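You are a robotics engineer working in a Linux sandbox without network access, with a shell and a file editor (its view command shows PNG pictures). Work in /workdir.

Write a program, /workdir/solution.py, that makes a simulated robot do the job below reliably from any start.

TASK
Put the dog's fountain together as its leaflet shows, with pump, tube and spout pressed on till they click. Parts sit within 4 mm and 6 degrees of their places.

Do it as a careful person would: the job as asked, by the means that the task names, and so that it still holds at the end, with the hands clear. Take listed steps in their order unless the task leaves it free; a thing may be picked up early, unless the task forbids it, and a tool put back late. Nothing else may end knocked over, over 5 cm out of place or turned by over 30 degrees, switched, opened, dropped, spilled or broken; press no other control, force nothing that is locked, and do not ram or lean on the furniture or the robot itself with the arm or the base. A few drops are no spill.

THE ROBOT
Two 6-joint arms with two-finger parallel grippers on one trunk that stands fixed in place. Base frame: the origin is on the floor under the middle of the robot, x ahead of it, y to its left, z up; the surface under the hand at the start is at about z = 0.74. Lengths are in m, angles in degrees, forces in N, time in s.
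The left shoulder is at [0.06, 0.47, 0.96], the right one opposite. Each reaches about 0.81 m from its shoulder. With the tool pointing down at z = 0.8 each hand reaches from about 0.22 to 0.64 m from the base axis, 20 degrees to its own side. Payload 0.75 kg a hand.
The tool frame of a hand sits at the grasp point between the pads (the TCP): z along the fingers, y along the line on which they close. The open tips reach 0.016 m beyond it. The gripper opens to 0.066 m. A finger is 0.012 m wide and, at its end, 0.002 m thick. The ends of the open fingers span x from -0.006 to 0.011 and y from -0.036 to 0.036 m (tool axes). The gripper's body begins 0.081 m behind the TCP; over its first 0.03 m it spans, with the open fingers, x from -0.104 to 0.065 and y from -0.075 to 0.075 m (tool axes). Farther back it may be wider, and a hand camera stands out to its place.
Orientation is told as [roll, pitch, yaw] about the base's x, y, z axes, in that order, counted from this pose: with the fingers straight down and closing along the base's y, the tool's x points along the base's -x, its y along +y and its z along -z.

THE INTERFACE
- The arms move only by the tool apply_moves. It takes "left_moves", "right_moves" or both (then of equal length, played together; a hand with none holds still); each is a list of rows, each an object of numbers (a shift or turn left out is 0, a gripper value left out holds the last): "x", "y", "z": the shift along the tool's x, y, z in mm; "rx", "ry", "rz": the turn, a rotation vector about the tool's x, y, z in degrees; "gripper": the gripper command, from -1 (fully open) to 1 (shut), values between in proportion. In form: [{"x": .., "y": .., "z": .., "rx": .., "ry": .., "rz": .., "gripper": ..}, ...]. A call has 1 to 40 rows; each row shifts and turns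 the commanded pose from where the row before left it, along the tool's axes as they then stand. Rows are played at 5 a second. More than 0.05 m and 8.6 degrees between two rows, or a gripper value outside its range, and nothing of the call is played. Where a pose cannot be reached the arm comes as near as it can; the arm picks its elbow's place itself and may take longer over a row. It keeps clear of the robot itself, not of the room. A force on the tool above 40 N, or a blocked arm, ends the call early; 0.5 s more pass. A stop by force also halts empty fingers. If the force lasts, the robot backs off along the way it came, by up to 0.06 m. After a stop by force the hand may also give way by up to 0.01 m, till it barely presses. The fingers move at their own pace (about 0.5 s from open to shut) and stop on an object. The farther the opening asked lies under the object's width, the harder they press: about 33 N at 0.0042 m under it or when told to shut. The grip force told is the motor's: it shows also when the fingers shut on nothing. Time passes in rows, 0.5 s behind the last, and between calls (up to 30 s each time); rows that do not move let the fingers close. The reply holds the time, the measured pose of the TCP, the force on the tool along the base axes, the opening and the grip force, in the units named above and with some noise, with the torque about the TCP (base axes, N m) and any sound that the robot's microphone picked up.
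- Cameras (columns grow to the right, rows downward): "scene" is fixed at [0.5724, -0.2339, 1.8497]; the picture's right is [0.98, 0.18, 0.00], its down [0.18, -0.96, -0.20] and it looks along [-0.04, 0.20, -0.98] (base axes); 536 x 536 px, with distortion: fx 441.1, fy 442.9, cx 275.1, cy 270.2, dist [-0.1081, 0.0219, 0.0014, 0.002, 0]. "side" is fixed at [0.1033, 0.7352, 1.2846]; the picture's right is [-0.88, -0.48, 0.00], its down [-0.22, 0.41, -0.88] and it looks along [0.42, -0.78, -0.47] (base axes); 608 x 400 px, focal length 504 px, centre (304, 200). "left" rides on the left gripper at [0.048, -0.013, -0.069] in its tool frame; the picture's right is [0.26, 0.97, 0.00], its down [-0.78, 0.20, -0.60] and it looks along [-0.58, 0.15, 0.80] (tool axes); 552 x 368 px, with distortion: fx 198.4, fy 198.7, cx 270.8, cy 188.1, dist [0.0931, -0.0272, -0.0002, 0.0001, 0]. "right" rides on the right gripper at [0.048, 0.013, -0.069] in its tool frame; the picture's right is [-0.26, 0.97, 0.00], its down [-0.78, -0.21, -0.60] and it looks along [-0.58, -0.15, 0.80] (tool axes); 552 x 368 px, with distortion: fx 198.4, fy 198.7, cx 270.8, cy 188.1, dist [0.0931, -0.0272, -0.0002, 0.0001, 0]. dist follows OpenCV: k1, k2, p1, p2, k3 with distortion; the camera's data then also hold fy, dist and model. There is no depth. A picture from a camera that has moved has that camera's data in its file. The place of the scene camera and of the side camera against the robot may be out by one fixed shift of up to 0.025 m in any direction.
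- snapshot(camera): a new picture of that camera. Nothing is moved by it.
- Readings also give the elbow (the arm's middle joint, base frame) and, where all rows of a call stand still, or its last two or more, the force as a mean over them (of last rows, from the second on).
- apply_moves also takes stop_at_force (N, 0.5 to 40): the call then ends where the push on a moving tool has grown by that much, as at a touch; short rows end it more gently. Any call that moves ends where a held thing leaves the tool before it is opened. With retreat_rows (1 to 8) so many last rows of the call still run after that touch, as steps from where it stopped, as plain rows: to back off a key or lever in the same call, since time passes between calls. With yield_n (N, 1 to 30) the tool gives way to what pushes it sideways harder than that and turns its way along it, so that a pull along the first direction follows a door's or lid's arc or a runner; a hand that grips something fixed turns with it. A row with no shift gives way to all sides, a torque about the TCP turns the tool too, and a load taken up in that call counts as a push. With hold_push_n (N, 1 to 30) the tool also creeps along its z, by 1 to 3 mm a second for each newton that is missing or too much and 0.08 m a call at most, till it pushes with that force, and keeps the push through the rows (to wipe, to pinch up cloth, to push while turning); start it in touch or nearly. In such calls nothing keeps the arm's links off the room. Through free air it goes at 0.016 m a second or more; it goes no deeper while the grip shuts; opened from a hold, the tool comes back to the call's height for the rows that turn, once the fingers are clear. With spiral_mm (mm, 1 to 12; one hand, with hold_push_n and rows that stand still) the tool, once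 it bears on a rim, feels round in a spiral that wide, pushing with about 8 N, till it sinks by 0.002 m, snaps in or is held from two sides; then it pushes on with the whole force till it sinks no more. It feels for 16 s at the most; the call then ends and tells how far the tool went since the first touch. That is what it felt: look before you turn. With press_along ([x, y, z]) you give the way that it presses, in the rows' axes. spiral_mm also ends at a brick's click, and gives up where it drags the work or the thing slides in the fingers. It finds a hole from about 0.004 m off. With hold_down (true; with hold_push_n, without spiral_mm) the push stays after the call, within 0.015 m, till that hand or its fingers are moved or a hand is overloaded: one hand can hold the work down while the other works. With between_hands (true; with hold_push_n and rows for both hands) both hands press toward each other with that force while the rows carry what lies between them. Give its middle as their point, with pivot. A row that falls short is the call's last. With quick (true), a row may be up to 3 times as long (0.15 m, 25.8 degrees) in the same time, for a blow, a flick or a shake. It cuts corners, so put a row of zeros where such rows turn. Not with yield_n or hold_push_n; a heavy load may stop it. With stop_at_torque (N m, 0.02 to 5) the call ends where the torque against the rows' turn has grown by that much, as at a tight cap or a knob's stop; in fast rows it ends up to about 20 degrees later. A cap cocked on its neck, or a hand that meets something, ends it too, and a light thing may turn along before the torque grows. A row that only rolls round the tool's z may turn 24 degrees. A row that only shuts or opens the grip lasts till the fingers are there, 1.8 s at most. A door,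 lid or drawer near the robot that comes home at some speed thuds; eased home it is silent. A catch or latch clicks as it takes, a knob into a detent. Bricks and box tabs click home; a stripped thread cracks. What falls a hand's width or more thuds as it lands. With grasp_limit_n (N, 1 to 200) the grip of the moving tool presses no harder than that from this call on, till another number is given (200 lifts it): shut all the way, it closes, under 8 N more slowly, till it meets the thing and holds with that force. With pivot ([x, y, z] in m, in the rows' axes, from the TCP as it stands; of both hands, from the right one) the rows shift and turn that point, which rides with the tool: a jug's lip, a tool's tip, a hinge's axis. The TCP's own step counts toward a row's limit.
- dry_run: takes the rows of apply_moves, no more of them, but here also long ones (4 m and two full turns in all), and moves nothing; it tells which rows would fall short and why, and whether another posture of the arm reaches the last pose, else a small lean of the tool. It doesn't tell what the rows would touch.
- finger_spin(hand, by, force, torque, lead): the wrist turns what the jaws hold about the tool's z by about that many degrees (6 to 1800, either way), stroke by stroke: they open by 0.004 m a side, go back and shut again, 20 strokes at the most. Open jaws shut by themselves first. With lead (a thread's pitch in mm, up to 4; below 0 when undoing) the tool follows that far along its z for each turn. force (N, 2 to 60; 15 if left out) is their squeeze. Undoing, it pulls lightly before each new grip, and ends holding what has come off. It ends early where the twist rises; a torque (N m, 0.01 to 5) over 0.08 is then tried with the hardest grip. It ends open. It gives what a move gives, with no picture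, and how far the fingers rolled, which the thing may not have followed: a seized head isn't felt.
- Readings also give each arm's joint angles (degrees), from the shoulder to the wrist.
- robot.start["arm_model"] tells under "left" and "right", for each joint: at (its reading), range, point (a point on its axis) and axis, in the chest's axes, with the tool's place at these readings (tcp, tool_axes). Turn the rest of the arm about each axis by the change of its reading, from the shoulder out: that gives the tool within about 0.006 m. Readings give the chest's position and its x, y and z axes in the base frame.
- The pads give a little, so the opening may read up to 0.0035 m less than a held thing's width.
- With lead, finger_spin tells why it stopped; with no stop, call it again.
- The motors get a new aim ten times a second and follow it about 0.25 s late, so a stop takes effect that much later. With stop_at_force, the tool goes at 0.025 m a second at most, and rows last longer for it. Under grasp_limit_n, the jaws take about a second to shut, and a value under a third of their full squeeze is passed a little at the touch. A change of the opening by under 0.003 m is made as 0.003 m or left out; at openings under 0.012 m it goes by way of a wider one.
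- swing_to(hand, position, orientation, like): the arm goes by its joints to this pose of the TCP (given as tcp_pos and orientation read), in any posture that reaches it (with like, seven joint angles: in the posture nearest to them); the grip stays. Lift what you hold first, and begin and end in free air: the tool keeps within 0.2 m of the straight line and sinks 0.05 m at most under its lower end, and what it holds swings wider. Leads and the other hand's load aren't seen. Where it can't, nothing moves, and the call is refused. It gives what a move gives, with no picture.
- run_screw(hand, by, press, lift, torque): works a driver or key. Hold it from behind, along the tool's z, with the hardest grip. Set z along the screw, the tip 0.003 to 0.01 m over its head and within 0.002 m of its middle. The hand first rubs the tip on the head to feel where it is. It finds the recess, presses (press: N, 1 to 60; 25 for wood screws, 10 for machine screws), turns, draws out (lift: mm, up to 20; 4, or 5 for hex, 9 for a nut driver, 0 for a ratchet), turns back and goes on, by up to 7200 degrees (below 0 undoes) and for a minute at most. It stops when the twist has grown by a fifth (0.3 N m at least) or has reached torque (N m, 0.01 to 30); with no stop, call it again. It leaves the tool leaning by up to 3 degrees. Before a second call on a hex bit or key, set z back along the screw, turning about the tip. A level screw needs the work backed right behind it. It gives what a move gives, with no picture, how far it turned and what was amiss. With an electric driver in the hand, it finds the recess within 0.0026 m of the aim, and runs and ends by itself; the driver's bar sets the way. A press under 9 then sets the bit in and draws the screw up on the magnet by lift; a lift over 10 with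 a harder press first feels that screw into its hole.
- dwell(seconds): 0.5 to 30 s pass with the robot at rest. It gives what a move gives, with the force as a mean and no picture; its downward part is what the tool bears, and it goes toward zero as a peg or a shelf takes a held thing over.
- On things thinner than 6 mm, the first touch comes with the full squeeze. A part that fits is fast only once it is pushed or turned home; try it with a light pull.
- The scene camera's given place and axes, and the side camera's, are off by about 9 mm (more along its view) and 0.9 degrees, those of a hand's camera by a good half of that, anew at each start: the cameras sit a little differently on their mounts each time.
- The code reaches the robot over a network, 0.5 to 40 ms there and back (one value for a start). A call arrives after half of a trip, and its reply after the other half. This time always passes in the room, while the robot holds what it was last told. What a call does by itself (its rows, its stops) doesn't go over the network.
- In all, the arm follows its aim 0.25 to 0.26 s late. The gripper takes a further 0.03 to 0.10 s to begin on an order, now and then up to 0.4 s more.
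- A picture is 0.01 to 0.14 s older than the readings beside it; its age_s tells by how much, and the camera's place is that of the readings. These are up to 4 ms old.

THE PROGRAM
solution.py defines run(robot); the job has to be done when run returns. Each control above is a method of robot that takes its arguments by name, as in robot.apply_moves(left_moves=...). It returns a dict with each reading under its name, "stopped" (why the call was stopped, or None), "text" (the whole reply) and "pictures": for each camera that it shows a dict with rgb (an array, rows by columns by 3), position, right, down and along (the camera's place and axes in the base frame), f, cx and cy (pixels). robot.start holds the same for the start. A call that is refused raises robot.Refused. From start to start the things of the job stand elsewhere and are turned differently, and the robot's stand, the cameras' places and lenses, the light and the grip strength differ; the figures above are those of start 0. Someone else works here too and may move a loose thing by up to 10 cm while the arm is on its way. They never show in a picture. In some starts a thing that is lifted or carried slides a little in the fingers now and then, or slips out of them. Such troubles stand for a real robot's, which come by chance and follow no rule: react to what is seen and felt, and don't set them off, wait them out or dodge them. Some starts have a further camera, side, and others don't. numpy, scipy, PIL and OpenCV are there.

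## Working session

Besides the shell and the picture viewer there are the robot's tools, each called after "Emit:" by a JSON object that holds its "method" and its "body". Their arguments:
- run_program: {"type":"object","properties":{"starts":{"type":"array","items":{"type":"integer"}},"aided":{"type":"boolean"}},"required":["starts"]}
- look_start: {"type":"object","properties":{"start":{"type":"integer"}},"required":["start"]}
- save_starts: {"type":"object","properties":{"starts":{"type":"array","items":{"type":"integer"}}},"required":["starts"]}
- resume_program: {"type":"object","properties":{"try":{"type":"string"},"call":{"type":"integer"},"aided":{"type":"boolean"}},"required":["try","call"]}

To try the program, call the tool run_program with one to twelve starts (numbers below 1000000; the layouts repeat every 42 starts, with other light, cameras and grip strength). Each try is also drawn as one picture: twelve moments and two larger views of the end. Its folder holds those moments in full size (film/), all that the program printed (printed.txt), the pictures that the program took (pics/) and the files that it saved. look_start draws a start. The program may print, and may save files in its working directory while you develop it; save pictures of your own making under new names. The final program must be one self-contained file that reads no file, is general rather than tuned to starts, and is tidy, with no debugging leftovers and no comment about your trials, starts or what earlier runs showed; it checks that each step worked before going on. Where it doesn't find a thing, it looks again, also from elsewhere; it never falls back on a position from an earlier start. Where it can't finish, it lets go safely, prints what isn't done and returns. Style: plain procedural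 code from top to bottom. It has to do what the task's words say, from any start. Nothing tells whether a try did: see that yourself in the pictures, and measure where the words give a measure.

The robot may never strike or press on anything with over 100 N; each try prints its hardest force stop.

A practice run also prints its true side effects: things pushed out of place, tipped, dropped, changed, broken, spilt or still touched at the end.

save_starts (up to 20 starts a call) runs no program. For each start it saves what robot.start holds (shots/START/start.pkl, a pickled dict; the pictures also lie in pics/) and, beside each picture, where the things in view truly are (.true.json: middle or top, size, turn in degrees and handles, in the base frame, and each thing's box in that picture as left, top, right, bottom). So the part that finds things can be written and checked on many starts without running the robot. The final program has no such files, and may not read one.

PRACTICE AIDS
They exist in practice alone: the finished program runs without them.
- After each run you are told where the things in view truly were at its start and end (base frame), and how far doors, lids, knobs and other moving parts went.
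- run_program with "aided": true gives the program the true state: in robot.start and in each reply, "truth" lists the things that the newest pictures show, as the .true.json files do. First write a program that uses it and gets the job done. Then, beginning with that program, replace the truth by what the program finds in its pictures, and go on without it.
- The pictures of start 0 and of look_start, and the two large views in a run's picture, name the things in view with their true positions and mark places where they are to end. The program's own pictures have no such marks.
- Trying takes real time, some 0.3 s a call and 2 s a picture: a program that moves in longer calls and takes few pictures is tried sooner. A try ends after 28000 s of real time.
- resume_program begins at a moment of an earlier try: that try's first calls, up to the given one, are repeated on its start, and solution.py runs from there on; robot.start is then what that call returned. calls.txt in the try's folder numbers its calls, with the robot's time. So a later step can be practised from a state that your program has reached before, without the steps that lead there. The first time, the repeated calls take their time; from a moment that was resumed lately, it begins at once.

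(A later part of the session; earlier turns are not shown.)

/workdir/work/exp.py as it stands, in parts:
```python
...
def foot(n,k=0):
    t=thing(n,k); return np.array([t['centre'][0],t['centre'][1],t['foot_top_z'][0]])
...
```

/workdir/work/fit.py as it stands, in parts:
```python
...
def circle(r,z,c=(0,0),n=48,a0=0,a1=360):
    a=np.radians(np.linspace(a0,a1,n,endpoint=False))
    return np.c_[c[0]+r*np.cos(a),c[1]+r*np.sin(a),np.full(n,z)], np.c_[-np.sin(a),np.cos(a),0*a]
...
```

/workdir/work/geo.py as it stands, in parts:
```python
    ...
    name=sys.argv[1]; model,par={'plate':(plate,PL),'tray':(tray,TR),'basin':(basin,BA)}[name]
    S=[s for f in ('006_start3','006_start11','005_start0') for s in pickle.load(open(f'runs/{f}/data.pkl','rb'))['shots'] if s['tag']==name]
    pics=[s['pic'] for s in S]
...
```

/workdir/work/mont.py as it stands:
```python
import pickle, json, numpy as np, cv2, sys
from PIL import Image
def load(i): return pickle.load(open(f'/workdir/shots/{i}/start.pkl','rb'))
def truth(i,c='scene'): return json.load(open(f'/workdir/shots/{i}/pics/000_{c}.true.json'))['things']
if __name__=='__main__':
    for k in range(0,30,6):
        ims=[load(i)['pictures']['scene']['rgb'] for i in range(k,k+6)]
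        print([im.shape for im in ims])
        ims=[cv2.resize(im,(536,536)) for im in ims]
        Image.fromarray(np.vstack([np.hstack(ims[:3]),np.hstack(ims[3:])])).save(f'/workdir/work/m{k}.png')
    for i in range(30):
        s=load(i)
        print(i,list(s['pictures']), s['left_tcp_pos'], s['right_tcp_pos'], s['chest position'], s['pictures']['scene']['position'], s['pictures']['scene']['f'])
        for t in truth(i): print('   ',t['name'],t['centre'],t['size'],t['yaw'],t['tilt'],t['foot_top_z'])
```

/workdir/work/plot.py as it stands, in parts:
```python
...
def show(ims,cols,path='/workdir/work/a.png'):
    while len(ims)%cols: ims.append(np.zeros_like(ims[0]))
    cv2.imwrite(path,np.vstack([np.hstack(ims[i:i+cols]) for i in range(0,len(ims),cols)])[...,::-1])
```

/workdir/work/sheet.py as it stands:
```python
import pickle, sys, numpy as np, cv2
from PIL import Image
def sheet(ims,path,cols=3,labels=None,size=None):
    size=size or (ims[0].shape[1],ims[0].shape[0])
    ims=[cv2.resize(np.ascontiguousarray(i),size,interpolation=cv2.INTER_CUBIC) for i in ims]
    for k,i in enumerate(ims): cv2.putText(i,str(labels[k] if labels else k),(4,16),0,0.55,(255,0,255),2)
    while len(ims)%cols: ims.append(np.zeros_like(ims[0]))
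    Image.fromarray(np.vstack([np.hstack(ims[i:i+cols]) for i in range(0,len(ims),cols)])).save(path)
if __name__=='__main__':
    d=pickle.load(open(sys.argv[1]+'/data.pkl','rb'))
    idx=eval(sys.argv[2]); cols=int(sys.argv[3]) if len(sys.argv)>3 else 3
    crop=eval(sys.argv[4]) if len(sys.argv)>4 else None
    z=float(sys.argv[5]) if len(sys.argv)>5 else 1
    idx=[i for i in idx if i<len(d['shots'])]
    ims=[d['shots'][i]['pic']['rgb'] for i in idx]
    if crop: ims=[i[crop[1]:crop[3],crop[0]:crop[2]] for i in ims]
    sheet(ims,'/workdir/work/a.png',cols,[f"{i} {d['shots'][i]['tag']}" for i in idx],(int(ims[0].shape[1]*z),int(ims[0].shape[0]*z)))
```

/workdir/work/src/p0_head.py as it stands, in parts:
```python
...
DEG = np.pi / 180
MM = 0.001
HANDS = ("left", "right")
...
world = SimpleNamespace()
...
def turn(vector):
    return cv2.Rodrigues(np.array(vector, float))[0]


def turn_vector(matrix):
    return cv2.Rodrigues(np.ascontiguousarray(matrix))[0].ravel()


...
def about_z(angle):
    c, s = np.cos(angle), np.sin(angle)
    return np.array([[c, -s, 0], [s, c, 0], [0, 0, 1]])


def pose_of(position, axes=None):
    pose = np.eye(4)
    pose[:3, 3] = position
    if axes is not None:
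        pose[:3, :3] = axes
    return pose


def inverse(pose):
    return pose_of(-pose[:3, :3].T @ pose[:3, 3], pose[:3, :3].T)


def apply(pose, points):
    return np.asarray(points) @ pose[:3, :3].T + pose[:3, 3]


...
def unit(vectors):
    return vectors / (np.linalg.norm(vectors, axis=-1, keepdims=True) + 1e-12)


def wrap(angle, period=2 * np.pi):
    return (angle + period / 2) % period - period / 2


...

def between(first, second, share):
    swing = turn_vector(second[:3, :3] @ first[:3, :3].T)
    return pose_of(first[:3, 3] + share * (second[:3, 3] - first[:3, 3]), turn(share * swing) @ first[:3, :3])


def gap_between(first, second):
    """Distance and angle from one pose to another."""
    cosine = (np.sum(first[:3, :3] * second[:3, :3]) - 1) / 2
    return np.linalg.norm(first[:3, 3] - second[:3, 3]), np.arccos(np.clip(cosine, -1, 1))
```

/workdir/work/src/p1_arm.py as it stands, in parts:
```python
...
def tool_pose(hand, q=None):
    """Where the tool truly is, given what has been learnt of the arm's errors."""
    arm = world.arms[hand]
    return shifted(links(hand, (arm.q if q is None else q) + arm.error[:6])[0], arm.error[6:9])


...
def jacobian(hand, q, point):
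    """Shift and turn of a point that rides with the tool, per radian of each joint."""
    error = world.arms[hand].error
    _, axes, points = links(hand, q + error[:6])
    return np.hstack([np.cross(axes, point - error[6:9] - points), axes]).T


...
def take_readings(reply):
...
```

View /workdir/work/a.png

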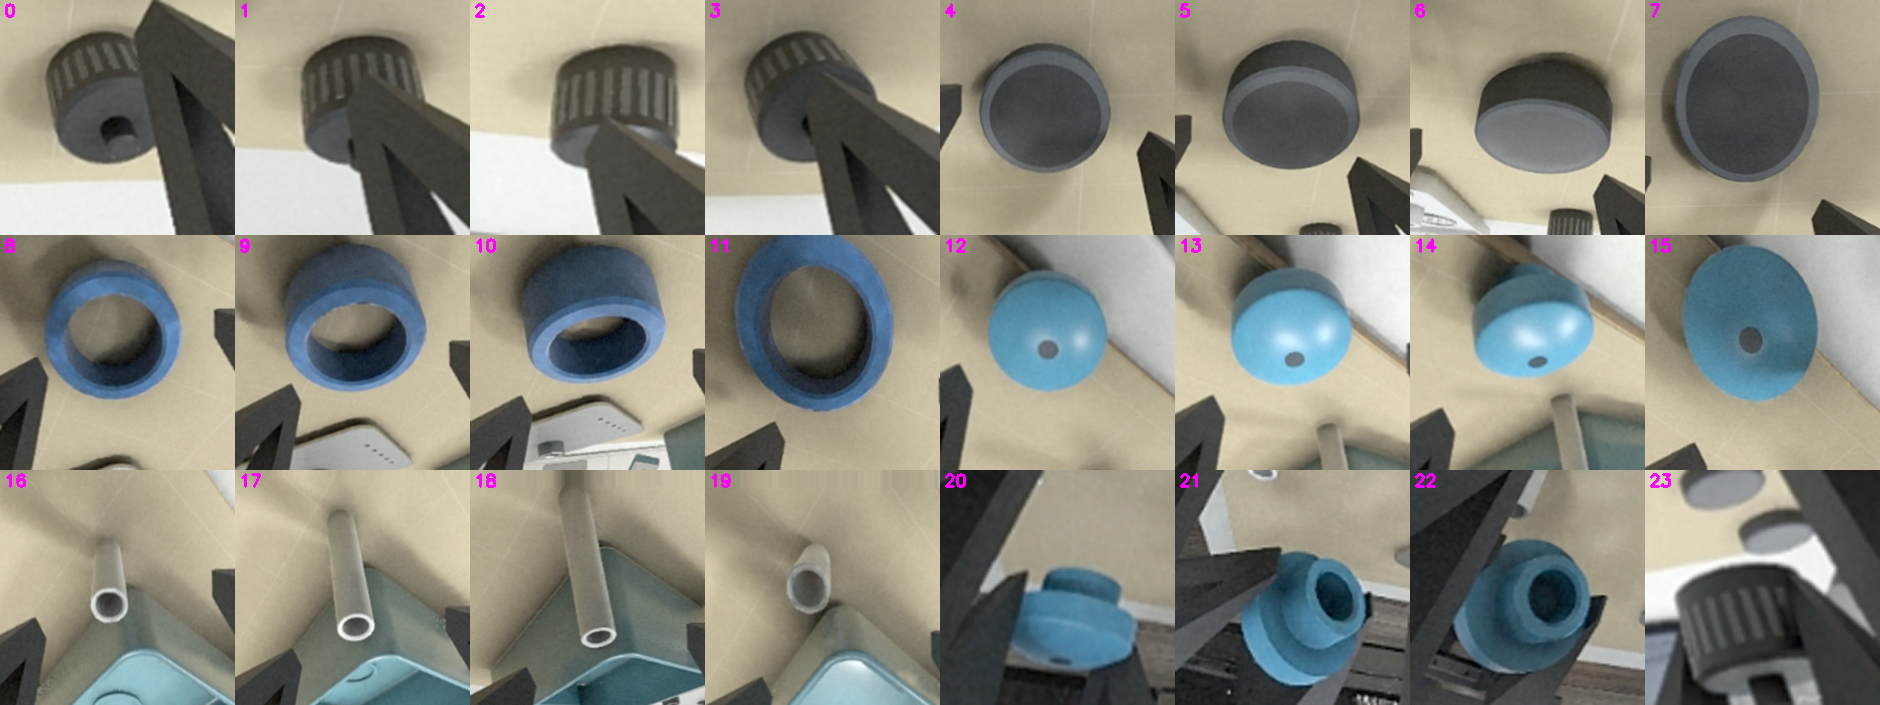

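```bash
cd /workdir
python3 - <<'EOF'
import re
f='/workdir/work/src/p0_head.py'; s=open(f).read()
s=s.replace('''def between(first''','''def pose_from(step):
    """The pose of a small step: three shifts and a rotation vector."""
    return pose_of(step[:3], turn(step[3:]))


def step_from(pose):
    return np.r_[pose[:3, 3], turn_vector(pose[:3, :3])]


def adjoint(pose):
    """Carries a small step from the frame that the pose describes into the frame that it is given in."""
    x, y, z = pose[:3, 3]
    matrix = np.zeros((6, 6))
    matrix[:3, :3] = matrix[3:, 3:] = pose[:3, :3]
    matrix[:3, 3:] = np.array([[0, -z, y], [z, 0, -x], [-y, x, 0]]) @ pose[:3, :3]
    return matrix


def squared(axes):
    """The rotation nearest to a matrix."""
    left, _, right = np.linalg.svd(axes)
    return left @ right


def between(first''')
open(f,'w').write(s)
EOF
cat > work/src/p2_shapes.py <<'EOF'
# ---------------------------------------------------------------- the shapes of the parts

CELL, RIM = 0.25 * MM, 45 * MM                       # grid and margin of the distance tables
ANY, DARK, BLUE = np.zeros(3), np.array([1.0, 0, 0]), np.array([0, 1.0, 0])


def lathe(profile, core=(0, 0), at=(0, 0)):
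    """A profile swept round a rectangle, or round a point if the core is left out; all in mm.

    The profile lists radius and height, outward along the foot and back along the top. A letter marks
    a corner that shows in pictures: o as the outline, in the part's own tone; s as an outline in any
    tone; e as an edge from all sides; h as the edge of a darker middle. A single corner is a mere marking.
    """
    corners = [item.split() for item in profile.split(",")]
    radius, height = np.array([corner[:2] for corner in corners], float).T * MM
    core = np.array(core) * MM
    count = int(np.clip(radius.max() / (2.5 * MM), 2, 9))
    bases, angles = [], []
    for quarter, signs in enumerate(([1, 1], [-1, 1], [-1, -1], [1, -1])):
        first, last = core * signs, core * [-signs[1], signs[0]]
        length = int(min(np.linalg.norm(last - first) / (6.5 * MM), 24))
        bases += [first] * count + [first + (last - first) * (i + 0.5) / length for i in range(length)]
        angles += [quarter + (i + 0.5) / count for i in range(count)] + [quarter + 1] * length
    angles = np.array(angles) * np.pi / 2
    body = SimpleNamespace(radius=radius, height=height, core=core, at=np.array(at) * MM, table=None,
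                           marks=[(corner + [" "])[2] for corner in corners],
                           bases=np.c_[np.array(bases) + np.array(at) * MM, 0 * angles],
                           outward=np.c_[np.cos(angles), np.sin(angles), 0 * angles])
    if len(corners) > 1:
        solid = np.zeros((int((height.max() + 2 * RIM) / CELL), int((radius.max() + 2 * RIM) / CELL)), np.uint8)
        polygon = (np.c_[np.where(radius > 0, radius, -RIM), height] + RIM) / CELL
        cv2.fillPoly(solid, [np.round(polygon).astype(np.int32)], 1)
        body.table = CELL * (cv2.distanceTransform(1 - solid, cv2.DIST_L2, 5) - cv2.distanceTransform(solid, cv2.DIST_L2, 5))
    return body


def shape(tone, *bodies):
    """A part, with its origin in the middle of its foot."""
    main = bodies[0]
    return SimpleNamespace(tone=tone, bodies=bodies, core=main.core, radius=main.radius.max(),
                           half=main.core + main.radius.max(), height=max(body.height.max() for body in bodies))


SHAPES = {
    "basin": shape(BLUE, lathe("0 0, 15 0 o, 16.7 2 o, 16.7 73.5 o, 15.2 75 o, 13 75, 11.7 73.5 s, 11.7 5, 0 5", (88.3, 58.3)),
                   lathe("22 5, 25 5, 25 11 s, 22 11 s"),
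                   lathe("0 38, 1 38, 1 46, 0 46", (6, 40), (94, 0)), lathe("0 38, 1 38, 1 46, 0 46", (6, 40), (-94, 0))),
    "pump": shape(DARK, lathe("0 0, 20 0 o, 20 28 o, 18 30 o, 5 30, 5 39 s, 4 40 s, 0 40")),
    "ring": shape(BLUE, lathe("21 0 o, 25 0 o, 28 3 o, 28 19 o, 25 22 o, 21 22 e")),
    "tube": shape(ANY, lathe("5.7 0 h, 8 0 o, 8 76 e, 5.7 76 h")),
    "tray": shape(ANY, lathe("0 0, 11 0 o, 11 17.8 o, 8.75 17.8 s, 8.75 4, 0 4", (87, 57)),
                  lathe("9.4 4, 15 4 s, 15 24 e, 9.4 24 h"),
                  *[lathe("28 4, 30 4, 30 6.5 s, 28 6.5 s", at=(x, 0)) for x in (-56, 56)],
                  *[lathe("1.5 4.9 h", (0, 14.5), (x + 7 * i, 0)) for x in (-56, 56) for i in range(-2, 3)]),
    "filter": shape(DARK, lathe("0 0, 26 0 o, 26 15 o, 0 15"), lathe("22 15.2 h")),
    "plate": shape(ANY, lathe("0 0, 9 0, 9 7, 16.4 7 o, 16.4 10 o, 0 10", (89.6, 59.6)),
                   lathe("10.1 10, 15.7 10 s, 15.7 25 e, 10.1 25 h"),
                   *[lathe("2.7 10 h", at=(x, 18 * i)) for x in (-85, 85) for i in range(-2, 3)]),
    "cap": shape(BLUE, lathe("8.3 0, 12.5 0 o, 12.5 10 o, 21 10 o, 21 19 o, 18.5 22.5 o, 12 25.5 o, 4 27 o, 0 27, 0 10, 8.3 10"),
                 lathe("3.5 27 h")),
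    "board": shape(-BLUE, lathe("0 -10, 1 -10 o, 1 0 o, 0 0", (164, 429)), lathe("0 0, 1 0, 1 8, 0 8", (3, 429), (-161, 0))),
}


def distance_to(kind, points):
    """From points in a part's own frame to its surface; below zero inside."""
    nearest = np.full(points.shape[:-1], RIM)
    for body in SHAPES[kind].bodies:
        if body.table is not None:
            radius = np.hypot(np.maximum(np.abs(points[..., 0] - body.at[0]) - body.core[0], 0),
                              np.maximum(np.abs(points[..., 1] - body.at[1]) - body.core[1], 0))
            rows = np.clip((points[..., 2] + RIM) / CELL + 0.5, 0, body.table.shape[0] - 1).astype(int)
            columns = np.minimum((radius + RIM) / CELL + 0.5, body.table.shape[1] - 1).astype(int)
            nearest = np.minimum(nearest, body.table[rows, columns])
    return nearest


def blocked(kind, points, eye, margin):
    """Which of the points a part hides from the eye, all in its own frame."""
    form = SHAPES[kind]
    rays = eye - points + 1e-9
    bounds = (np.array([np.r_[-form.half, 0] - margin, np.r_[form.half, form.height] + margin])[:, None] - points) / rays
    first, last = np.maximum(bounds.min(0).max(1), 0), np.minimum(bounds.max(0).min(1), 1)
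    hidden = first < last
    if hidden.any():
        count = int(((last - first) * np.linalg.norm(rays, axis=1))[hidden].max() / (1.6 * MM)) + 2
        shares = np.linspace(first[hidden], last[hidden], count)[..., None]
        hidden[hidden] = distance_to(kind, points[hidden] + shares * rays[hidden]).min(0) < margin
    return hidden


def edge_samples(points, tangents, sides, tone):
    """Rows of: a point, the edge's direction there, the side away from the tone, the tone."""
    return np.stack(np.broadcast_arrays(points, tangents, sides, tone), axis=1)


def edges_of(kind, eye):
    """Samples of the edges that a part shows to an eye, in its own frame."""
    form, up, samples = SHAPES[kind], np.array([0, 0, 1.0]), []
    for body in form.bodies:
        points = body.bases + body.radius[:, None, None] * body.outward + body.height[:, None, None] * up
        tangents = np.cross(up, body.outward)
        slopes = unit(np.c_[np.roll(body.height, -1) - body.height, body.radius - np.roll(body.radius, -1)])
        normals = slopes[:, :1, None] * body.outward + slopes[:, 1:, None] * up
        facing = np.sum(normals * (eye - points), axis=2)
        for i, mark in enumerate(body.marks):
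            tone = {"o": form.tone, "h": DARK}.get(mark, ANY)
            if mark in "os":
                shown, sides = facing[i] * facing[i - 1] < 0, normals[i] + normals[i - 1]
            else:
                shown = np.maximum(facing[i], facing[i - 1]) > 0 if body.table is not None else points[i, :, 2] < eye[2]
                sides = body.outward
            if mark != " ":
                samples.append(edge_samples(points[i], tangents, sides, tone)[shown])
            if mark in "os" and body.marks[(i + 1) % len(points)] != " " and slopes[i, 0] > 0.1:
                # Where a side wall turns away from the eye.
                for j in np.flatnonzero(facing[i] * np.roll(facing[i], 1) < 0):
                    share = facing[i, j] / (facing[i, j] - facing[i, j - 1])
                    outward = unit(body.outward[j] * (1 - share) + body.outward[j - 1] * share)
                    first, last = body.bases[j] + body.radius[i:i + 2, None] * outward + body.height[i:i + 2, None] * up
                    count = int(np.linalg.norm(last - first) / (3.5 * MM)) + 1
                    line = first + (last - first) * (np.arange(count)[:, None] + 0.5) / count
                    samples.append(edge_samples(line, unit(last - first), slopes[i, 0] * outward + slopes[i, 1] * up, tone))
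    samples = np.concatenate(samples)
    return samples[~blocked(kind, samples[:, 0], eye, -0.6 * MM)]


# Cross sections of a finger in mm: z, x from and to, y from and to (counted from the face of its tip).
FINGER = np.array([(16, -3.3, 7.8, 0, 2), (-13, -11, 11, 1.9, 17), (-38, -18, 21, 3.5, 27.5), (-50, -22, 27, 4, 28),
                   (-62, -23, 26, 4.5, 27), (-76, -23, 22, 5, 26)]) * MM


def finger_corners(width):
    """By finger, cross section and corner, in the tool's frame."""
    z, x0, x1, y0, y1 = FINGER.T
    corners = np.array([[x0, y0, z], [x1, y0, z], [x1, y1, z], [x0, y1, z]]).transpose(2, 0, 1) + [0, width / 2, 0]
    return np.array([corners, corners * [1, -1, 1]])


def finger_edges(width):
    """Samples of the fingers' outline as their own camera sees it."""
    samples = []
    for corners, sign in zip(finger_corners(width), (1, -1)):
        for first, last, side, count in ((corners[0, 2], corners[1, 2], (1, sign, 0), 14), (corners[0, 0], corners[0, 1], (0, -sign, 0), 8),
                                         (corners[0, 0], corners[2, 0], (0, -sign, 0), 14)):
            line = first + (last - first) * np.linspace(0.1, 0.9, count)[:, None]
            samples.append(edge_samples(line, unit(last - first), np.array(side, float), DARK))
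    return np.concatenate(samples)
EOF
cat > work/src/p3_vision.py <<'EOF'
# ---------------------------------------------------------------- fitting shapes to pictures

SCATTER = np.random.default_rng(0).normal(size=(4000, 6)).clip(-3, 3) * np.linspace(0.3, 1.2, 6)[::-1]


def project(view, points):
    """Pixels of points in the camera's frame."""
    k1, k2, p1, p2, k3 = view.distortion
    depth = np.maximum(points[..., 2], 1e-3)
    x, y = points[..., 0] / depth, points[..., 1] / depth
    r2 = np.minimum(x * x + y * y, 3.0)
    scale = 1 + r2 * (k1 + r2 * (k2 + r2 * k3))
    return np.stack([x * scale + 2 * p1 * x * y + p2 * (r2 + 2 * x * x),
                     y * scale + 2 * p2 * x * y + p1 * (r2 + 2 * y * y)], axis=-1) * view.focal + view.centre


def pixel_indices(view, pixels):
    rows, columns = view.covered.shape
    return (np.clip(pixels[..., 1] + 0.5, 0, rows - 1).astype(int), np.clip(pixels[..., 0] + 0.5, 0, columns - 1).astype(int))


def view_from(camera, picture):
    """A picture made ready for fitting: how dark, how blue and how red it is at each pixel."""
    rgb = cv2.GaussianBlur(picture["rgb"].astype(np.float32), (0, 0), 0.6)
    grey = rgb.mean(2)
    level = cv2.GaussianBlur(grey, (0, 0), 3) + 70
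    tones = np.dstack([-grey, (rgb[..., 2] - rgb[..., :2].mean(2)) * 1.3, (rgb[..., 0] - rgb[..., 1]) * 0.7])
    tones[..., 1:] *= (level / (grey + 70))[..., None]
    axes = squared(np.array([picture["right"], picture["down"], picture["along"]]).T)
    view = SimpleNamespace(camera=camera, rgb=rgb, tones=tones, level=level, given=pose_of(picture["position"], axes),
                           focal=np.array([picture["f"], picture.get("fy", picture["f"])]),
                           centre=np.array([picture["cx"], picture["cy"]]), distortion=picture.get("dist", np.zeros(5)),
                           grain=np.median(np.abs(tones[:, 2:] - tones[:, :-2]), axis=(0, 1)), slopes={}, q=None)
    if camera in HANDS:
        view.q, view.width = world.arms[camera].q.copy(), world.arms[camera].width
    cover(view, 3)
    return view


def cover(view, margin):
    """Mark the picture's border and the pixels that the hand's own fingers take up."""
    covered = np.zeros(view.level.shape, np.uint8)
    if view.camera in HANDS and margin:
        for corners in apply(inverse(mount(view.camera)), finger_corners(view.width)):
            for first, last in zip(corners[:-2], corners[1:]):
                pixels = project(view, np.linspace(first, last, 4).reshape(-1, 3)).clip(-3000, 3000)
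                cv2.fillConvexPoly(covered, cv2.convexHull(np.round(pixels).astype(np.int32)), 1)
        covered = cv2.dilate(covered, np.ones((2 * margin + 1, 2 * margin + 1), np.uint8))
    view.covered = np.pad(covered[3:-3, 3:-3], 3, constant_values=1) > 0


def trace(view, edges, pose):
    """Pixels and normals of edge samples, and how far each moves along its normal for a step of the pose."""
    points = apply(pose, edges[:, 0])
    pixels = project(view, points)
    rates = (project(view, points[:, None] + 1e-5 * pose[:3, :3].T) - pixels[:, None]) / 1e-5
    along, side = np.einsum("nki,nij->knj", edges[:, 1:3], rates)
    normals = unit(along[:, ::-1] * [1, -1])
    normals *= np.where(np.sum(normals * side, axis=1) < 0, -1, 1)[:, None]
    shifts = np.einsum("nij,nj->ni", rates, normals)
    return pixels, normals, np.hstack([shifts, np.cross(edges[:, 0], shifts)])


def strength(changes, tones):
    """How much a change of the tones across an edge looks as it should."""
    return np.where(tones.any(-1), -np.sum(changes * tones, axis=-1), np.linalg.norm(changes, axis=-1))


def nearest_edges(view, pixels, normals, tones, reach):
    """Offset along each normal to the best edge within reach, and how clear that edge is (0 to 1)."""
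    offsets = np.arange(-reach - 1.5, reach + 1.6, 0.5)
    lines = pixels[:, None] + offsets[:, None] * normals[:, None]
    sideways = 1.3 * normals[:, None, ::-1] * [1, -1]
    values = sum(cv2.remap(view.tones, (lines + side * sideways).astype(np.float32), None, cv2.INTER_LINEAR,
                           borderMode=cv2.BORDER_REPLICATE) for side in (-1, 0, 1)) / 3
    power, offsets = strength(values[:, 4:] - values[:, :-4], tones[:, None]), offsets[2:-2]
    peaks = np.zeros(power.shape, bool)
    peaks[:, 1:-1] = (power[:, 1:-1] >= power[:, 2:]) & (power[:, 1:-1] > power[:, :-2])
    best = np.clip(np.argmax(peaks * power * np.exp(-(offsets / reach) ** 2), axis=1), 1, len(offsets) - 2)
    each = np.arange(len(best))
    before, top, after = power[each, best - 1], power[each, best], power[each, best + 1]
    offset = offsets[best] + 0.25 * np.clip((before - after) / np.minimum(before - 2 * top + after, -1e-6), -1, 1)
    faint = 1.5 * strength(-view.grain * np.where(tones.any(1)[:, None], tones, 1), tones)
    faint = faint + 0.015 * view.level[pixel_indices(view, pixels)]
    free = ~view.covered[pixel_indices(view, pixels + offset[:, None] * normals)]
    return offset, peaks[each, best] * free * np.clip(top / faint - 0.8, 0, 1)


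def search(view, edges, pose, spread, keep):
    """Try many steps of a pose, scattered by their covariance. Returns the best few and their coarseness in pixels."""
    edges = edges[::len(edges) // 130 + 1]
    pixels, normals, rates = trace(view, edges, pose)
    doubt = np.sqrt(np.mean(np.sum(rates @ spread * rates, axis=1)))
    blur = 1 if doubt < 9 else 2 if doubt < 18 else 4
    if blur not in view.slopes:
        smooth = cv2.GaussianBlur(view.tones, (0, 0), blur)
        view.slopes[blur] = np.stack(np.gradient(smooth, axis=(1, 0)), axis=-1) * (blur / view.level * ~view.covered)[..., None, None]
    steps = SCATTER[:int(np.clip(60 * (doubt / blur) ** 2, 60, len(SCATTER)))] @ np.linalg.cholesky(spread).T
    steps[0] = 0
    points = edges[:, 0] + steps[:, None, :3] + np.cross(steps[:, None, 3:], edges[:, 0])
    slopes = view.slopes[blur][pixel_indices(view, project(view, apply(pose, points)))]
    across = strength(np.einsum("cntk,nk->cnt", slopes, normals), edges[:, 3])
    along = np.abs(strength(np.einsum("cntk,nk->cnt", slopes, normals[:, ::-1] * [1, -1]), edges[:, 3]))
    scores = np.mean((np.maximum(across, 0) - 0.5 * along) / (np.abs(across) + along + 0.025), axis=1)
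    found = []
    for _ in range(keep):
        best = np.argmax(scores)
        found.append((scores[best], pose @ pose_from(steps[best])))
        scores[np.mean(np.abs((steps - steps[best]) @ rates.T), axis=1) < 1.5 * blur] = -1
    return [item for item in found if item[0] > max(0, 0.6 * found[0][0])], blur


def refine(view, edges, pose, guess, spread, blur):
    """Draw a pose onto the edges in the picture. Returns it with the share and the number of the samples
    that match, and with the information that the edges hold about it."""
    prior = np.linalg.inv(spread)
    for reach in [reach for reach in (10, 7, 5, 3.5, 2.5, 2, 2) if reach <= 2 + 2 * blur]:
        pixels, normals, rates = trace(view, edges, pose)
        offsets, clear = nearest_edges(view, pixels, normals, edges[:, 3], reach)
        drift, step = step_from(inverse(guess) @ pose), np.zeros(6)
        for scale in (0.6, 0.4, 0.3, 0.3):
            weights = clear / (1 + ((offsets - rates @ step) / (scale * reach)) ** 2) ** 2
            information = rates.T * weights @ rates
            step = np.linalg.solve(information + prior, rates.T @ (weights * offsets) - prior @ drift)
        pose = pose @ pose_from(step)
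    matched = np.sum(clear * np.exp(-(offsets - rates @ step) ** 2))
    shown = np.sum(~view.covered[pixel_indices(view, pixels)])
    return SimpleNamespace(pose=pose, share=matched / (shown + 4), matched=matched, information=information)


def match(view, edges_at, guess, spread, keep=3):
    """The best fit near a guessed pose in the camera's frame, or None if too little would show."""
    edges = edges_at(guess)
    if np.sum(~view.covered[pixel_indices(view, project(view, apply(guess, edges[:, 0])))]) < 12:
        return None
    starts, blur = search(view, edges, guess, spread, keep)
    fits = [refine(view, edges, pose, guess, 4 * spread, blur) for _, pose in starts]
    best = max(fits, key=lambda fit: fit.share * np.sqrt(fit.matched), default=None)
    if best and gap_between(best.pose, guess)[0] > 4 * MM:
        edges = edges_at(best.pose)
        best = refine(view, edges, best.pose, guess, 4 * spread, 1) if len(edges) >= 12 else None
    return best
EOF
cat > work/src/p4_estimate.py <<'EOF'
# ---------------------------------------------------------------- what is where
#
# A stay is a thing at rest in one place: in the room, on the basin or in a hand. A sighting is its pose
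# in one picture. All sightings together give the stays' poses and the errors of arms and cameras.

BOARD_TOP = 0.750
ARM_DOUBT = np.r_[np.array([1.2, 0.6, 0.6, 3, 3, 3]) * DEG,   # joints
                  np.array([7, 7, 2]) * MM,                   # shoulder's place
                  [4.5 * MM] * 3, [0.4 * DEG] * 3]            # camera on its mount
SCENE_DOUBT = np.r_[[18 * MM] * 3, [1.0 * DEG] * 3]
CAMERA_COLUMNS = {"left": np.arange(15), "right": np.arange(15, 30), "scene": np.arange(30, 36)}


def doubt(across, height, tilt, yaw):
    """Standard deviations of a pose, from mm and degrees."""
    return np.array([across * MM, across * MM, height * MM, tilt * DEG, tilt * DEG, yaw * DEG])


def mount(hand):
    """The hand's camera in the tool's frame."""
    return world.arms[hand].mount @ pose_from(world.arms[hand].error[9:])


def camera_pose(view):
    if view.camera in HANDS:
        return tool_pose(view.camera, view.q) @ mount(view.camera)
    return view.given @ pose_from(world.scene_error)


def kind_of(name):
    return name.split()[-1]


def new_stay(name, pose, deviation, base=None):
    """From now on the thing is taken to be here; the pose is given in the frame of its base."""
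    stay = SimpleNamespace(name=name, kind=kind_of(name), pose=pose, guess=pose, deviation=deviation, base=base,
                           columns=36 + 6 * len(world.stays) + np.arange(6))
    world.stays.append(stay)
    world.parts[name] = stay
    world.spread = np.pad(world.spread, (0, 6))
    world.spread[stay.columns, stay.columns] = deviation ** 2
    return stay


def place_of(name):
    stay = world.parts[name]
    if stay.base is None:
        return stay.pose
    return (tool_pose(stay.base) if stay.base in HANDS else place_of(stay.base)) @ stay.pose


def predict(view, stay, carrier):
    """A stay's pose in a camera's frame, and its rates of change with the unknowns in the given columns."""
    hand, columns = view.camera, [CAMERA_COLUMNS[view.camera]]
    if hand in HANDS and (stay is None or stay.base == hand):
        pose = inverse(mount(hand)) @ (np.eye(4) if stay is None else stay.pose)
        rates = [np.zeros((6, 9)), -adjoint(inverse(pose))]
    else:
        place = stay.pose if carrier is None else carrier.pose @ stay.pose
        pose, rates = inverse(camera_pose(view)) @ place, []
        if hand in HANDS:
            moves = np.hstack([jacobian(hand, view.q, np.zeros(3)), np.eye(6, 3)])
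            rates.append(-adjoint(inverse(place)) @ moves)
        rates.append(-adjoint(inverse(pose)))
    if stay is not None:
        rates.append(np.eye(6))
        columns.append(stay.columns)
    if carrier is not None:
        rates.append(adjoint(inverse(stay.pose)))
        columns.append(carrier.columns)
    return pose, np.hstack(rates), np.concatenate(columns)


def carrier_of(stay):
    return world.parts.get(stay.base)


def record(view, stay, fit):
    """Keep a sighting, trusted no further than the shapes and the arm's model deserve."""
    size = SHAPES[stay.kind].half.min() if stay else 0.03
    ray = inverse(fit.pose)[:3, 3]
    noise = np.diag(np.r_[[0.3 * MM if view.camera in HANDS else 1.5 * MM] * 3, [0.1 * DEG + 0.3 * MM / size] * 3] ** 2)
    noise[:3, :3] += np.outer(ray, ray) * ((0.3 * MM + 0.2 * np.linalg.norm(ray) / view.focal[0]) / size) ** 2
    information = np.linalg.solve(np.eye(6) + fit.information @ noise, fit.information)
    world.sightings.append(SimpleNamespace(view=SimpleNamespace(camera=view.camera, q=view.q, given=view.given), stay=stay,
                                           carrier=stay and carrier_of(stay), pose=fit.pose, information=information))


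def solve(rounds=3):
    """Least squares over all sightings; one that disagrees with the rest counts for less."""
    for number in range(rounds):
        errors = [world.arms[hand].error for hand in HANDS] + [world.scene_error]
        weights = np.concatenate([ARM_DOUBT, ARM_DOUBT, SCENE_DOUBT] + [stay.deviation for stay in world.stays]) ** -2
        pull = -weights * np.concatenate(errors + [step_from(inverse(stay.guess) @ stay.pose) for stay in world.stays])
        normal = np.diag(weights)
        for sighting in world.sightings:
            pose, rates, columns = predict(sighting.view, sighting.stay, sighting.carrier)
            miss = step_from(inverse(pose) @ sighting.pose)
            fresh = not hasattr(sighting, "trust")
            sighting.trust = 1 if fresh else 1 / (1 + miss @ sighting.information @ miss / 20)
            weighted = sighting.trust * rates.T @ sighting.information
            normal[np.ix_(columns, columns)] += weighted @ rates
            pull[columns] += weighted @ miss
        step = np.linalg.solve(normal, pull)
        for error, columns in zip(errors, CAMERA_COLUMNS.values()):
            error += step[columns]
        for stay in world.stays:
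            stay.pose = stay.pose @ pose_from(step[stay.columns])
    world.spread = np.linalg.inv(normal)


def shown_edges(view, name, pose):
    """The edges of a thing at this pose in the camera's frame that no other thing hides."""
    eye = inverse(pose)[:3, 3]
    edges = edges_of(kind_of(name), eye)
    edges = edges[apply(pose, edges[:, 0])[:, 2] > 0.015]
    for other, stay in world.parts.items():
        if other not in (name, "board"):
            frame = inverse(place_of(other)) @ place_of(name)
            edges = edges[~blocked(stay.kind, apply(frame, edges[:, 0]), apply(frame, eye), 0.5 * MM)]
    return edges


def sight(view, name, slack=doubt(0.7, 0.7, 0.4, 0.4)):
    """Look for a thing near where it should be; returns the fit if it is there."""
    stay = world.parts[name]
    guess, rates, columns = predict(view, stay, carrier_of(stay))
    spread = rates @ world.spread[np.ix_(columns, columns)] @ rates.T
    if not SHAPES[stay.kind].core.any():
        spread[5] = spread[:, 5] = 0
    fit = match(view, lambda pose: shown_edges(view, name, pose), guess, spread + np.diag(slack ** 2))
    if fit:
        miss = step_from(inverse(guess) @ fit.pose)
        fit.surprise = miss @ np.linalg.solve(np.eye(6) + fit.information @ (spread + np.diag(doubt(0.7, 1, 1, 0.5) ** 2)), fit.information) @ miss
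    return fit if fit and fit.share > 0.45 else None


def sight_fingers(view):
    """The fingers show where the camera sits on the hand."""
    guess, rates, columns = predict(view, None, None)
    spread = rates @ world.spread[np.ix_(columns, columns)] @ rates.T + np.diag(doubt(0.3, 0.3, 0.2, 0.2) ** 2)
    cover(view, 0)
    fit = match(view, lambda pose: finger_edges(view.width), guess, spread)
    if fit and fit.share > 0.6:
        record(view, None, fit)
        solve()
    view.slopes.clear()
    cover(view, 3)
    return fit


def start_knowledge(start):
    world.arms = {hand: SimpleNamespace(error=np.zeros(15), trim=np.zeros((2, 6)), forward=np.ones(6, bool)) for hand in HANDS}
    world.scene_error, world.clicks = np.zeros(6), 0
    world.parts, world.stays, world.sightings = {}, [], []
    world.spread = np.diag(np.r_[ARM_DOUBT, ARM_DOUBT, SCENE_DOUBT] ** 2)
    take_readings(start)
    for hand, arm in world.arms.items():
        picture = start["pictures"][hand]
        axes = squared(np.array([picture["right"], picture["down"], picture["along"]]).T)
        arm.mount = inverse(tool_pose(hand)) @ pose_of(picture["position"], axes)
EOF
cat > work/lib.py <<'EOF'
# dev: load production sources into this namespace
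import sys, pickle, glob, time, os
sys.path.insert(0,'/workdir/work')
for _f in sorted(glob.glob('/workdir/work/src/p*.py')): exec(compile(open(_f).read(),_f,'exec'))
np.set_printoptions(precision=1,suppress=True,linewidth=200)
from sheet import sheet
W=world
TRUE={'basin':'basin','pump':'pump','ring':'ring','tube':'tube','tray':'tray','filter':'carbon','plate':'plate','cap':'cap','board':'board'}
def true_pose(t):
    k=[k for k,v in TRUE.items() if v in t['name']]
    if not k: return None,None
    k=k[0]; p=np.array(t['centre'],float); p[2]=t['foot_top_z'][0] if k!='board' else .75
    if t['tilt'] and k!='board': p[2]=t['centre'][2]-SHAPES[k].height/2
    yaw=t['yaw']*DEG if SHAPES[k].core.any() else 0
    if k=='board': yaw=wrap(yaw+np.pi/2,np.pi)
    return k,pose_of(p,about_z(yaw))
def draw(view,items,z=2,gamma=.7):
    im=cv2.resize((255*(view.rgb/255.).clip(0,1)**gamma).astype(np.uint8),None,fx=z,fy=z,interpolation=cv2.INTER_CUBIC)
    for edges,pose,col in items:
        if not len(edges): continue
        px,n,_=trace(view,edges,pose); off,clear=nearest_edges(view,px,n,edges[:,3],2); cov=view.covered[pixel_indices(view,px)]
        for (u,v),o,c,h in zip((px+.5)*z-.5,off,clear,cov):
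            if not h: cv2.circle(im,(int(u*16),int(v*16)),int(7+4*z),col or ((0,255,0) if c>.5 and abs(o)<.8 else (255,0,0)),-1,cv2.LINE_AA,4)
    return im
def around(view,im,name,pose,z,size=235):
    f=SHAPES[kind_of(name)]; V=apply(pose,[0,0,f.height/2]); u,v=project(view,V)*z; r=int(z*view.focal[0]*(max(f.half.max(),f.height/2)*1.25+.008)/np.linalg.norm(V))
    return cv2.resize(cv2.getRectSubPix(im,(2*r,2*r),(float(u),float(v))),(size,size),interpolation=cv2.INTER_AREA)
EOF
cat > work/t.py <<'EOF'
from lib import *
from mont import load
def replay(run,n,verbose=True):
    d=pickle.load(open(f'/workdir/runs/{run}/data.pkl','rb')); start_knowledge(load(n)); out=[]
    T=[t for s in d['shots'] if s['cam']=='scene' for t in s['truth']]
    T={(t['name'],round(t['centre'][0],2),round(t['centre'][1],2)):t for t in T}.values() or load_truth(n)
    k=0
    for t in T:
        kind,P=true_pose(t)
        if kind in(None,): continue
        if kind=='filter': k+=1
        new_stay(f'{k} filter' if kind=='filter' else kind,P,doubt(2,0.3,0.2,1))
    seen={h:0 for h in HANDS}
    S=[(i,s) for i,s in enumerate(d['shots']) if s['cam']!='scene']
    S.sort(key=lambda e:e[1]['tag'] not in('tray','plate'))
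    for i,s in S:
        h=s['cam']; t0=time.time()
        r=dict(s['r']); r['text']=''; take_readings(r); v=view_from(h,s['pic']); txt=''
        if seen[h]<4: f=sight_fingers(v); txt+=f'fing {f.share:.2f} '
        seen[h]+=1
        for name in sorted([n for n in W.parts if n!='board'],key=lambda n:-SHAPES[kind_of(n)].half.min()):
            if np.linalg.norm(place_of(name)[:3,3]-camera_pose(v)[:3,3])>.33: continue
            f=sight(v,name)
            if f:
                txt+=f'{name[:5]} {f.share:.2f}/{f.surprise:.0f} '
                if f.surprise<40: record(v,W.parts[name],f); solve(2 if seen[h]<4 else 1); out.append((i,v,name,W.sightings[-1],f))
        if verbose: print(i,h[0],s['tag'],txt,f'{time.time()-t0:.1f}s')
    solve(5)
    for h in HANDS: e=W.arms[h].error; print(h,e[:6]/DEG,e[6:12]/MM,e[12:]/DEG)
    return out
def load_truth(n):
    from mont import truth
    return truth(n)
if __name__=='__main__':
    out=replay('006_start11',11)
EOF
cd work; python3 t.py
```

```text
4 l tray fing 0.76 tray 0.76/1  0.3s
5 l tray fing 0.70 tray 0.75/1 1 fil 0.67/2  0.2s
6 l tray fing 0.75 tray 0.75/3 2 fil 0.77/0  0.2s
7 l tray fing 0.75 tray 0.78/0  0.1s
8 l tray tray 0.81/0  0.1s
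9 l tray tray 0.77/0  0.1s
10 l tray tray 0.77/2 1 fil 0.83/0  0.1s
11 l tray tray 0.78/0  0.1s
22 r plate fing 0.72 plate 0.77/4  0.4s
23 r plate fing 0.72 plate 0.83/1  0.1s
24 r plate fing 0.73 plate 0.76/2  0.1s
25 r plate fing 0.72 plate 0.81/0  0.1s
26 r plate plate 0.86/0  0.1s
27 r plate plate 0.78/0  0.1s
28 r plate plate 0.83/0  0.1s
29 r plate plate 0.74/0  0.1sTraceback (most recent call last):
  File "/workdir/work/t.py", line 35, in <module>
    out=replay('006_start11',11)
  File "/workdir/work/t.py", line 19, in replay
    if seen[h]<4: f=sight_fingers(v); txt+=f'fing {f.share:.2f} '
       ~~~~^^^
KeyError: 'side'
```

```bash
cd /workdir/work; sed -i "s/if s\['cam'\]!='scene'\]/if s['cam'] in HANDS]/" t.py; cp t.py rep.py; cat > t.py <<'EOF'
from rep import *
import collections
def shape_stats(out,acc):
    for i,v,name,sg,f in out:
        pose=predict(sg.view,sg.stay,sg.carrier)[0]; kind=kind_of(name)
        e=shown_edges(v,name,pose); px,n,rates=trace(v,e,pose); off,clear=nearest_edges(v,px,n,e[:,3],2.5)
        miss=step_from(inverse(pose)@sg.pose); acc[kind,'miss'].append(miss)
        for b,body in enumerate(SHAPES[kind].bodies):
            d=np.sign(e[:,0,:2]-body.at)*np.maximum(np.abs(e[:,0,:2]-body.at)-body.core,0); rho=np.linalg.norm(d,axis=1); o=np.c_[unit(d),0*rho]
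            for k in range(len(body.radius)):
                m=(np.abs(rho-body.radius[k])<1e-6)&(np.abs(e[:,0,2]-body.height[k])<1e-6)&~v.covered[pixel_indices(v,px)]
                if m.any(): acc[kind,(min(b,4) if kind=='tray' else min(b,2)),k].append(np.c_[(rates[m,:3]*o[m]).sum(1)*MM,rates[m,2]*MM,off[m],clear[m]])
                if k+1<len(body.radius):
                    lo,hi=sorted(body.height[k:k+2]); m=(e[:,0,2]>lo+1e-6)&(e[:,0,2]<hi-1e-6)&(np.abs(rho-np.interp(e[:,0,2],body.height[k:k+2],body.radius[k:k+2]))<1e-6)&~v.covered[pixel_indices(v,px)]
                    if m.any(): acc[kind,b,k+.5].append(np.c_[(rates[m,:3]*o[m]).sum(1)*MM,rates[m,2]*MM,off[m],clear[m]])
def report(acc):
    for key in sorted(acc,key=str):
        if key[1]=='miss': m=np.array(acc[key]); print(key,len(m),'med',np.median(m[:,:3],0)/MM,'mad',1.5*np.median(np.abs(m[:,:3]),0)/MM,1.5*np.median(np.abs(m[:,3:]),0)/DEG); continue
        D=np.vstack(acc[key]); x=np.zeros(2)
        for it in range(12):
            w=D[:,3]/(1+((D[:,2]-D[:,:2]@x)/.7)**2)**2; x=np.linalg.solve(D[:,:2].T*w@D[:,:2]+np.eye(2)*.5,D[:,:2].T@(w*D[:,2]))
        r=D[:,2]-D[:,:2]@x; body=SHAPES[key[0]].bodies[key[1]]; k=int(key[2])
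        print('  ',key,f'r{body.radius[k]*1e3:.1f} z{body.height[k]*1e3:.1f} {body.marks[k]} n={len(D)} dr={x[0]:.2f} dz={x[1]:.2f} good={np.mean(D[:,3]*(np.abs(r)<.7)):.2f}')
if __name__=='__main__':
    acc=collections.defaultdict(list); ims=[]
    for run,n in (('006_start11',11),('006_start3',3),('005_start0',0)):
        out=replay(run,n,False); shape_stats(out,acc)
        print(collections.Counter(o[2] for o in out))
        if n==3:
          for kind in ('pump','filter','ring','cap','tube','basin'):
            for i,v,name,sg,f in sorted([o for o in out if kind_of(o[2])==kind],key=lambda o:-o[4].matched)[:8:2]:
                pose=predict(sg.view,sg.stay,sg.carrier)[0]
                ims.append(around(v,draw(v,[(shown_edges(v,name,pose),pose,None)],3),name,pose,3,300))
    report(acc); sheet(ims,'a.png',6)
EOF
python3 t.py; cp t.py stats.py
```

```text
left [ 0.5 -0.2 -0.5 -0.8 -0.2 -1.2] [-4.6 -0.9 -2.2  5.3 -1.  -6. ] [-0.5 -0.1 -0.2]
right [ 0.7  0.1 -0.1 -3.1  3.8  3.3] [10.4  3.1 -0.7 -6.   2.  -2.2] [ 0.1 -0.1  0. ]
Counter({'plate': 16, 'tray': 15, 'basin': 14, 'pump': 13, '1 filter': 7, '2 filter': 6, 'ring': 4, 'cap': 4, 'tube': 3})
left [-0.8  0.4 -0.6  2.9  2.1 -0.2] [ 4.4 -1.4 -1.5  2.   2.6 -0. ] [-0.1  0.4  0.3]
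right [-0.2  0.2 -0.5  1.  -1.2 -1.8] [-6.8 -2.4 -1.7 -2.7  6.4 -1.4] [-0.4  0.   0.3]
Counter({'tray': 21, 'basin': 20, 'plate': 17, 'tube': 12, 'cap': 8, '1 filter': 5, 'ring': 5, 'pump': 3, '2 filter': 1})
left [-0.2 -0.2 -0.   1.2 -0.3  2.8] [-2.5 -1.8 -1.8  0.6  5.1  5.8] [-0.  0. -0.]
right [-0.9 -0.2  0.   1.9 -2.6  0.4] [-11.2   0.4  -1.7  -1.1   6.4   2.6] [0.6 0.2 0.3]
Counter({'basin': 12, 'tray': 8, 'tube': 8, 'ring': 6, 'cap': 6, 'plate': 5, '2 filter': 5, '1 filter': 4, 'pump': 3})
('basin', 'miss') 46 med [-0.1  0.  -0.2] mad [0.8 0.6 0.7] [0.3 0.3 0.2]
   ('basin', 0, 1) r15.0 z0.0 o n=189 dr=-1.18 dz=1.00 good=0.48
   ('basin', 0, 1.5) r15.0 z0.0 o n=19 dr=-0.88 dz=0.74 good=0.35
   ('basin', 0, 2) r16.7 z2.0 o n=610 dr=-0.84 dz=0.25 good=0.34
   ('basin', 0, 2.5) r16.7 z2.0 o n=477 dr=-0.68 dz=0.00 good=0.37
   ('basin', 0, 3) r16.7 z73.5 o n=556 dr=-0.10 dz=0.00 good=0.74
   ('basin', 0, 3.5) r16.7 z73.5 o n=35 dr=-0.11 dz=-0.11 good=0.60
   ('basin', 0, 4) r15.2 z75.0 o n=1103 dr=2.05 dz=-1.58 good=0.81
   ('basin', 0, 6) r11.7 z73.5 s n=318 dr=0.47 dz=-0.02 good=0.57
   ('basin', 1, 2) r25.0 z11.0 s n=553 dr=-0.59 dz=-0.04 good=0.56
   ('basin', 1, 3) r22.0 z11.0 s n=335 dr=-0.08 dz=-0.72 good=0.63
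('cap', 'miss') 18 med [ 0.1 -0.  -0.3] mad [0.5 0.5 0.5] [0.3 0.2 0.2]
   ('cap', 0, 1) r12.5 z0.0 o n=54 dr=0.04 dz=-0.36 good=0.87
   ('cap', 0, 1.5) r12.5 z0.0 o n=1 dr=0.22 dz=-0.00 good=1.00
   ('cap', 0, 3) r21.0 z10.0 o n=184 dr=-0.31 dz=0.43 good=0.60
   ('cap', 0, 3.5) r21.0 z10.0 o n=90 dr=-0.18 dz=-0.00 good=0.76
   ('cap', 0, 4) r21.0 z19.0 o n=242 dr=-0.06 dz=0.74 good=0.86
   ('cap', 0, 4.5) r21.0 z19.0 o n=26 dr=0.37 dz=0.26 good=0.77
   ('cap', 0, 5) r18.5 z22.5 o n=72 dr=0.71 dz=-0.75 good=0.85
   ('cap', 1, 0) r3.5 z27.0 h n=119 dr=-0.07 dz=-0.41 good=0.84
('filter', 'miss') 28 med [ 0.1  0.  -0.6] mad [0.5 0.5 0.9] [0.2 0.4 0.1]
   ('filter', 0, 1) r26.0 z0.0 o n=300 dr=-0.28 dz=0.24 good=0.65
   ('filter', 0, 1.5) r26.0 z0.0 o n=195 dr=0.01 dz=0.00 good=0.78
   ('filter', 0, 2) r26.0 z15.0 o n=447 dr=-0.08 dz=-0.76 good=0.79
   ('filter', 1, 0) r22.0 z15.2 h n=673 dr=-0.12 dz=0.24 good=0.71
('plate', 'miss') 38 med [-0.   0.1  0. ] mad [0.3 0.4 0.2] [0.1 0.1 0.1]
   ('plate', 0, 3) r16.4 z7.0 o n=470 dr=-0.04 dz=-0.12 good=0.70
   ('plate', 0, 3.5) r16.4 z7.0 o n=20 dr=-0.04 dz=0.00 good=0.70
   ('plate', 0, 4) r16.4 z10.0 o n=1349 dr=-0.08 dz=0.03 good=0.83
   ('plate', 0, 5) r0.0 z10.0   n=1438 dr=0.00 dz=-0.05 good=0.80
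   ('plate', 1, 1) r15.7 z10.0 s n=211 dr=0.00 dz=-0.05 good=0.63
   ('plate', 1, 1.5) r15.7 z10.0 s n=210 dr=0.09 dz=0.00 good=0.64
   ('plate', 1, 2) r15.7 z25.0 e n=499 dr=0.05 dz=-0.35 good=0.53
   ('plate', 1, 3) r10.1 z25.0 h n=496 dr=-0.16 dz=-0.15 good=0.64
   ('plate', 2, 0) r2.7 z10.0 h n=1227 dr=-0.14 dz=-0.05 good=0.85
('pump', 'miss') 19 med [ 0.2  0.  -0.7] mad [0.6 0.7 1.1] [0.3 0.2 0.1]
   ('pump', 0, 1) r20.0 z0.0 o n=201 dr=-0.20 dz=0.59 good=0.75
   ('pump', 0, 1.5) r20.0 z0.0 o n=276 dr=-0.01 dz=-0.00 good=0.75
   ('pump', 0, 2) r20.0 z28.0 o n=175 dr=-0.16 dz=-0.26 good=0.90
   ('pump', 0, 2.5) r20.0 z28.0 o n=16 dr=-0.12 dz=-0.12 good=0.69
   ('pump', 0, 3) r18.0 z30.0 o n=64 dr=0.08 dz=-0.36 good=0.89
   ('pump', 0, 5) r5.0 z39.0 s n=142 dr=0.27 dz=0.16 good=0.36
   ('pump', 0, 5.5) r5.0 z39.0 s n=14 dr=-0.02 dz=-0.02 good=0.64
   ('pump', 0, 6) r4.0 z40.0 s n=67 dr=0.36 dz=-0.43 good=0.90
('ring', 'miss') 15 med [-0.2 -0.3  2.9] mad [0.8 1.4 4.3] [0.3 0.5 0.1]
   ('ring', 0, 0) r21.0 z0.0 o n=233 dr=0.06 dz=0.80 good=0.64
   ('ring', 0, 1) r25.0 z0.0 o n=15 dr=0.15 dz=-0.45 good=0.93
   ('ring', 0, 1.5) r25.0 z0.0 o n=6 dr=0.68 dz=-0.68 good=0.67
   ('ring', 0, 2) r28.0 z3.0 o n=127 dr=0.82 dz=-0.65 good=0.39
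   ('ring', 0, 2.5) r28.0 z3.0 o n=104 dr=0.61 dz=0.00 good=0.61
   ('ring', 0, 3) r28.0 z19.0 o n=262 dr=0.80 dz=0.42 good=0.68
   ('ring', 0, 3.5) r28.0 z19.0 o n=11 dr=0.60 dz=0.60 good=0.18
   ('ring', 0, 4) r25.0 z22.0 o n=28 dr=1.57 dz=0.37 good=0.79
   ('ring', 0, 5) r21.0 z22.0 e n=426 dr=-0.16 dz=-1.52 good=0.58
('tray', 'miss') 44 med [ 0.2 -0.   0. ] mad [0.6 0.5 0.7] [0.7 0.2 0.2]
   ('tray', 0, 1) r11.0 z0.0 o n=693 dr=-0.57 dz=-1.89 good=0.38
   ('tray', 0, 1.5) r11.0 z0.0 o n=149 dr=-0.17 dz=0.00 good=0.66
   ('tray', 0, 2) r11.0 z17.8 o n=1807 dr=0.24 dz=-1.15 good=0.52
   ('tray', 0, 3) r8.8 z17.8 s n=718 dr=-0.23 dz=-1.94 good=0.38
   ('tray', 0, 5) r0.0 z4.0   n=372 dr=0.00 dz=0.95 good=0.77
   ('tray', 1, 1) r15.0 z4.0 s n=372 dr=0.01 dz=0.96 good=0.77
   ('tray', 1, 1.5) r15.0 z4.0 s n=418 dr=-0.46 dz=0.00 good=0.59
   ('tray', 1, 2) r15.0 z24.0 e n=827 dr=-0.20 dz=0.42 good=0.66
   ('tray', 1, 3) r9.4 z24.0 h n=827 dr=-0.09 dz=-0.04 good=0.87
   ('tray', 2, 2) r30.0 z6.5 s n=705 dr=-2.08 dz=0.65 good=0.81
   ('tray', 2, 3) r28.0 z6.5 s n=518 dr=1.71 dz=1.58 good=0.77
   ('tray', 3, 2) r30.0 z6.5 s n=629 dr=0.53 dz=-1.68 good=0.47
   ('tray', 3, 3) r28.0 z6.5 s n=351 dr=-0.26 dz=-1.65 good=0.47
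   ('tray', 4, 0) r1.5 z4.9 h n=5019 dr=0.02 dz=0.04 good=0.88
('tube', 'miss') 23 med [ 0.1 -0.1  0.1] mad [0.3 0.5 0.5] [0.3 0.2 0.1]
   ('tube', 0, 0) r5.7 z0.0 h n=4 dr=-0.12 dz=-0.02 good=0.50
   ('tube', 0, 1) r8.0 z0.0 o n=109 dr=-0.11 dz=0.13 good=0.66
   ('tube', 0, 1.5) r8.0 z0.0 o n=840 dr=0.02 dz=-0.00 good=0.74
   ('tube', 0, 2) r8.0 z76.0 e n=201 dr=-0.09 dz=0.08 good=0.65
   ('tube', 0, 3) r5.7 z76.0 h n=205 dr=0.06 dz=-0.47 good=0.54
```

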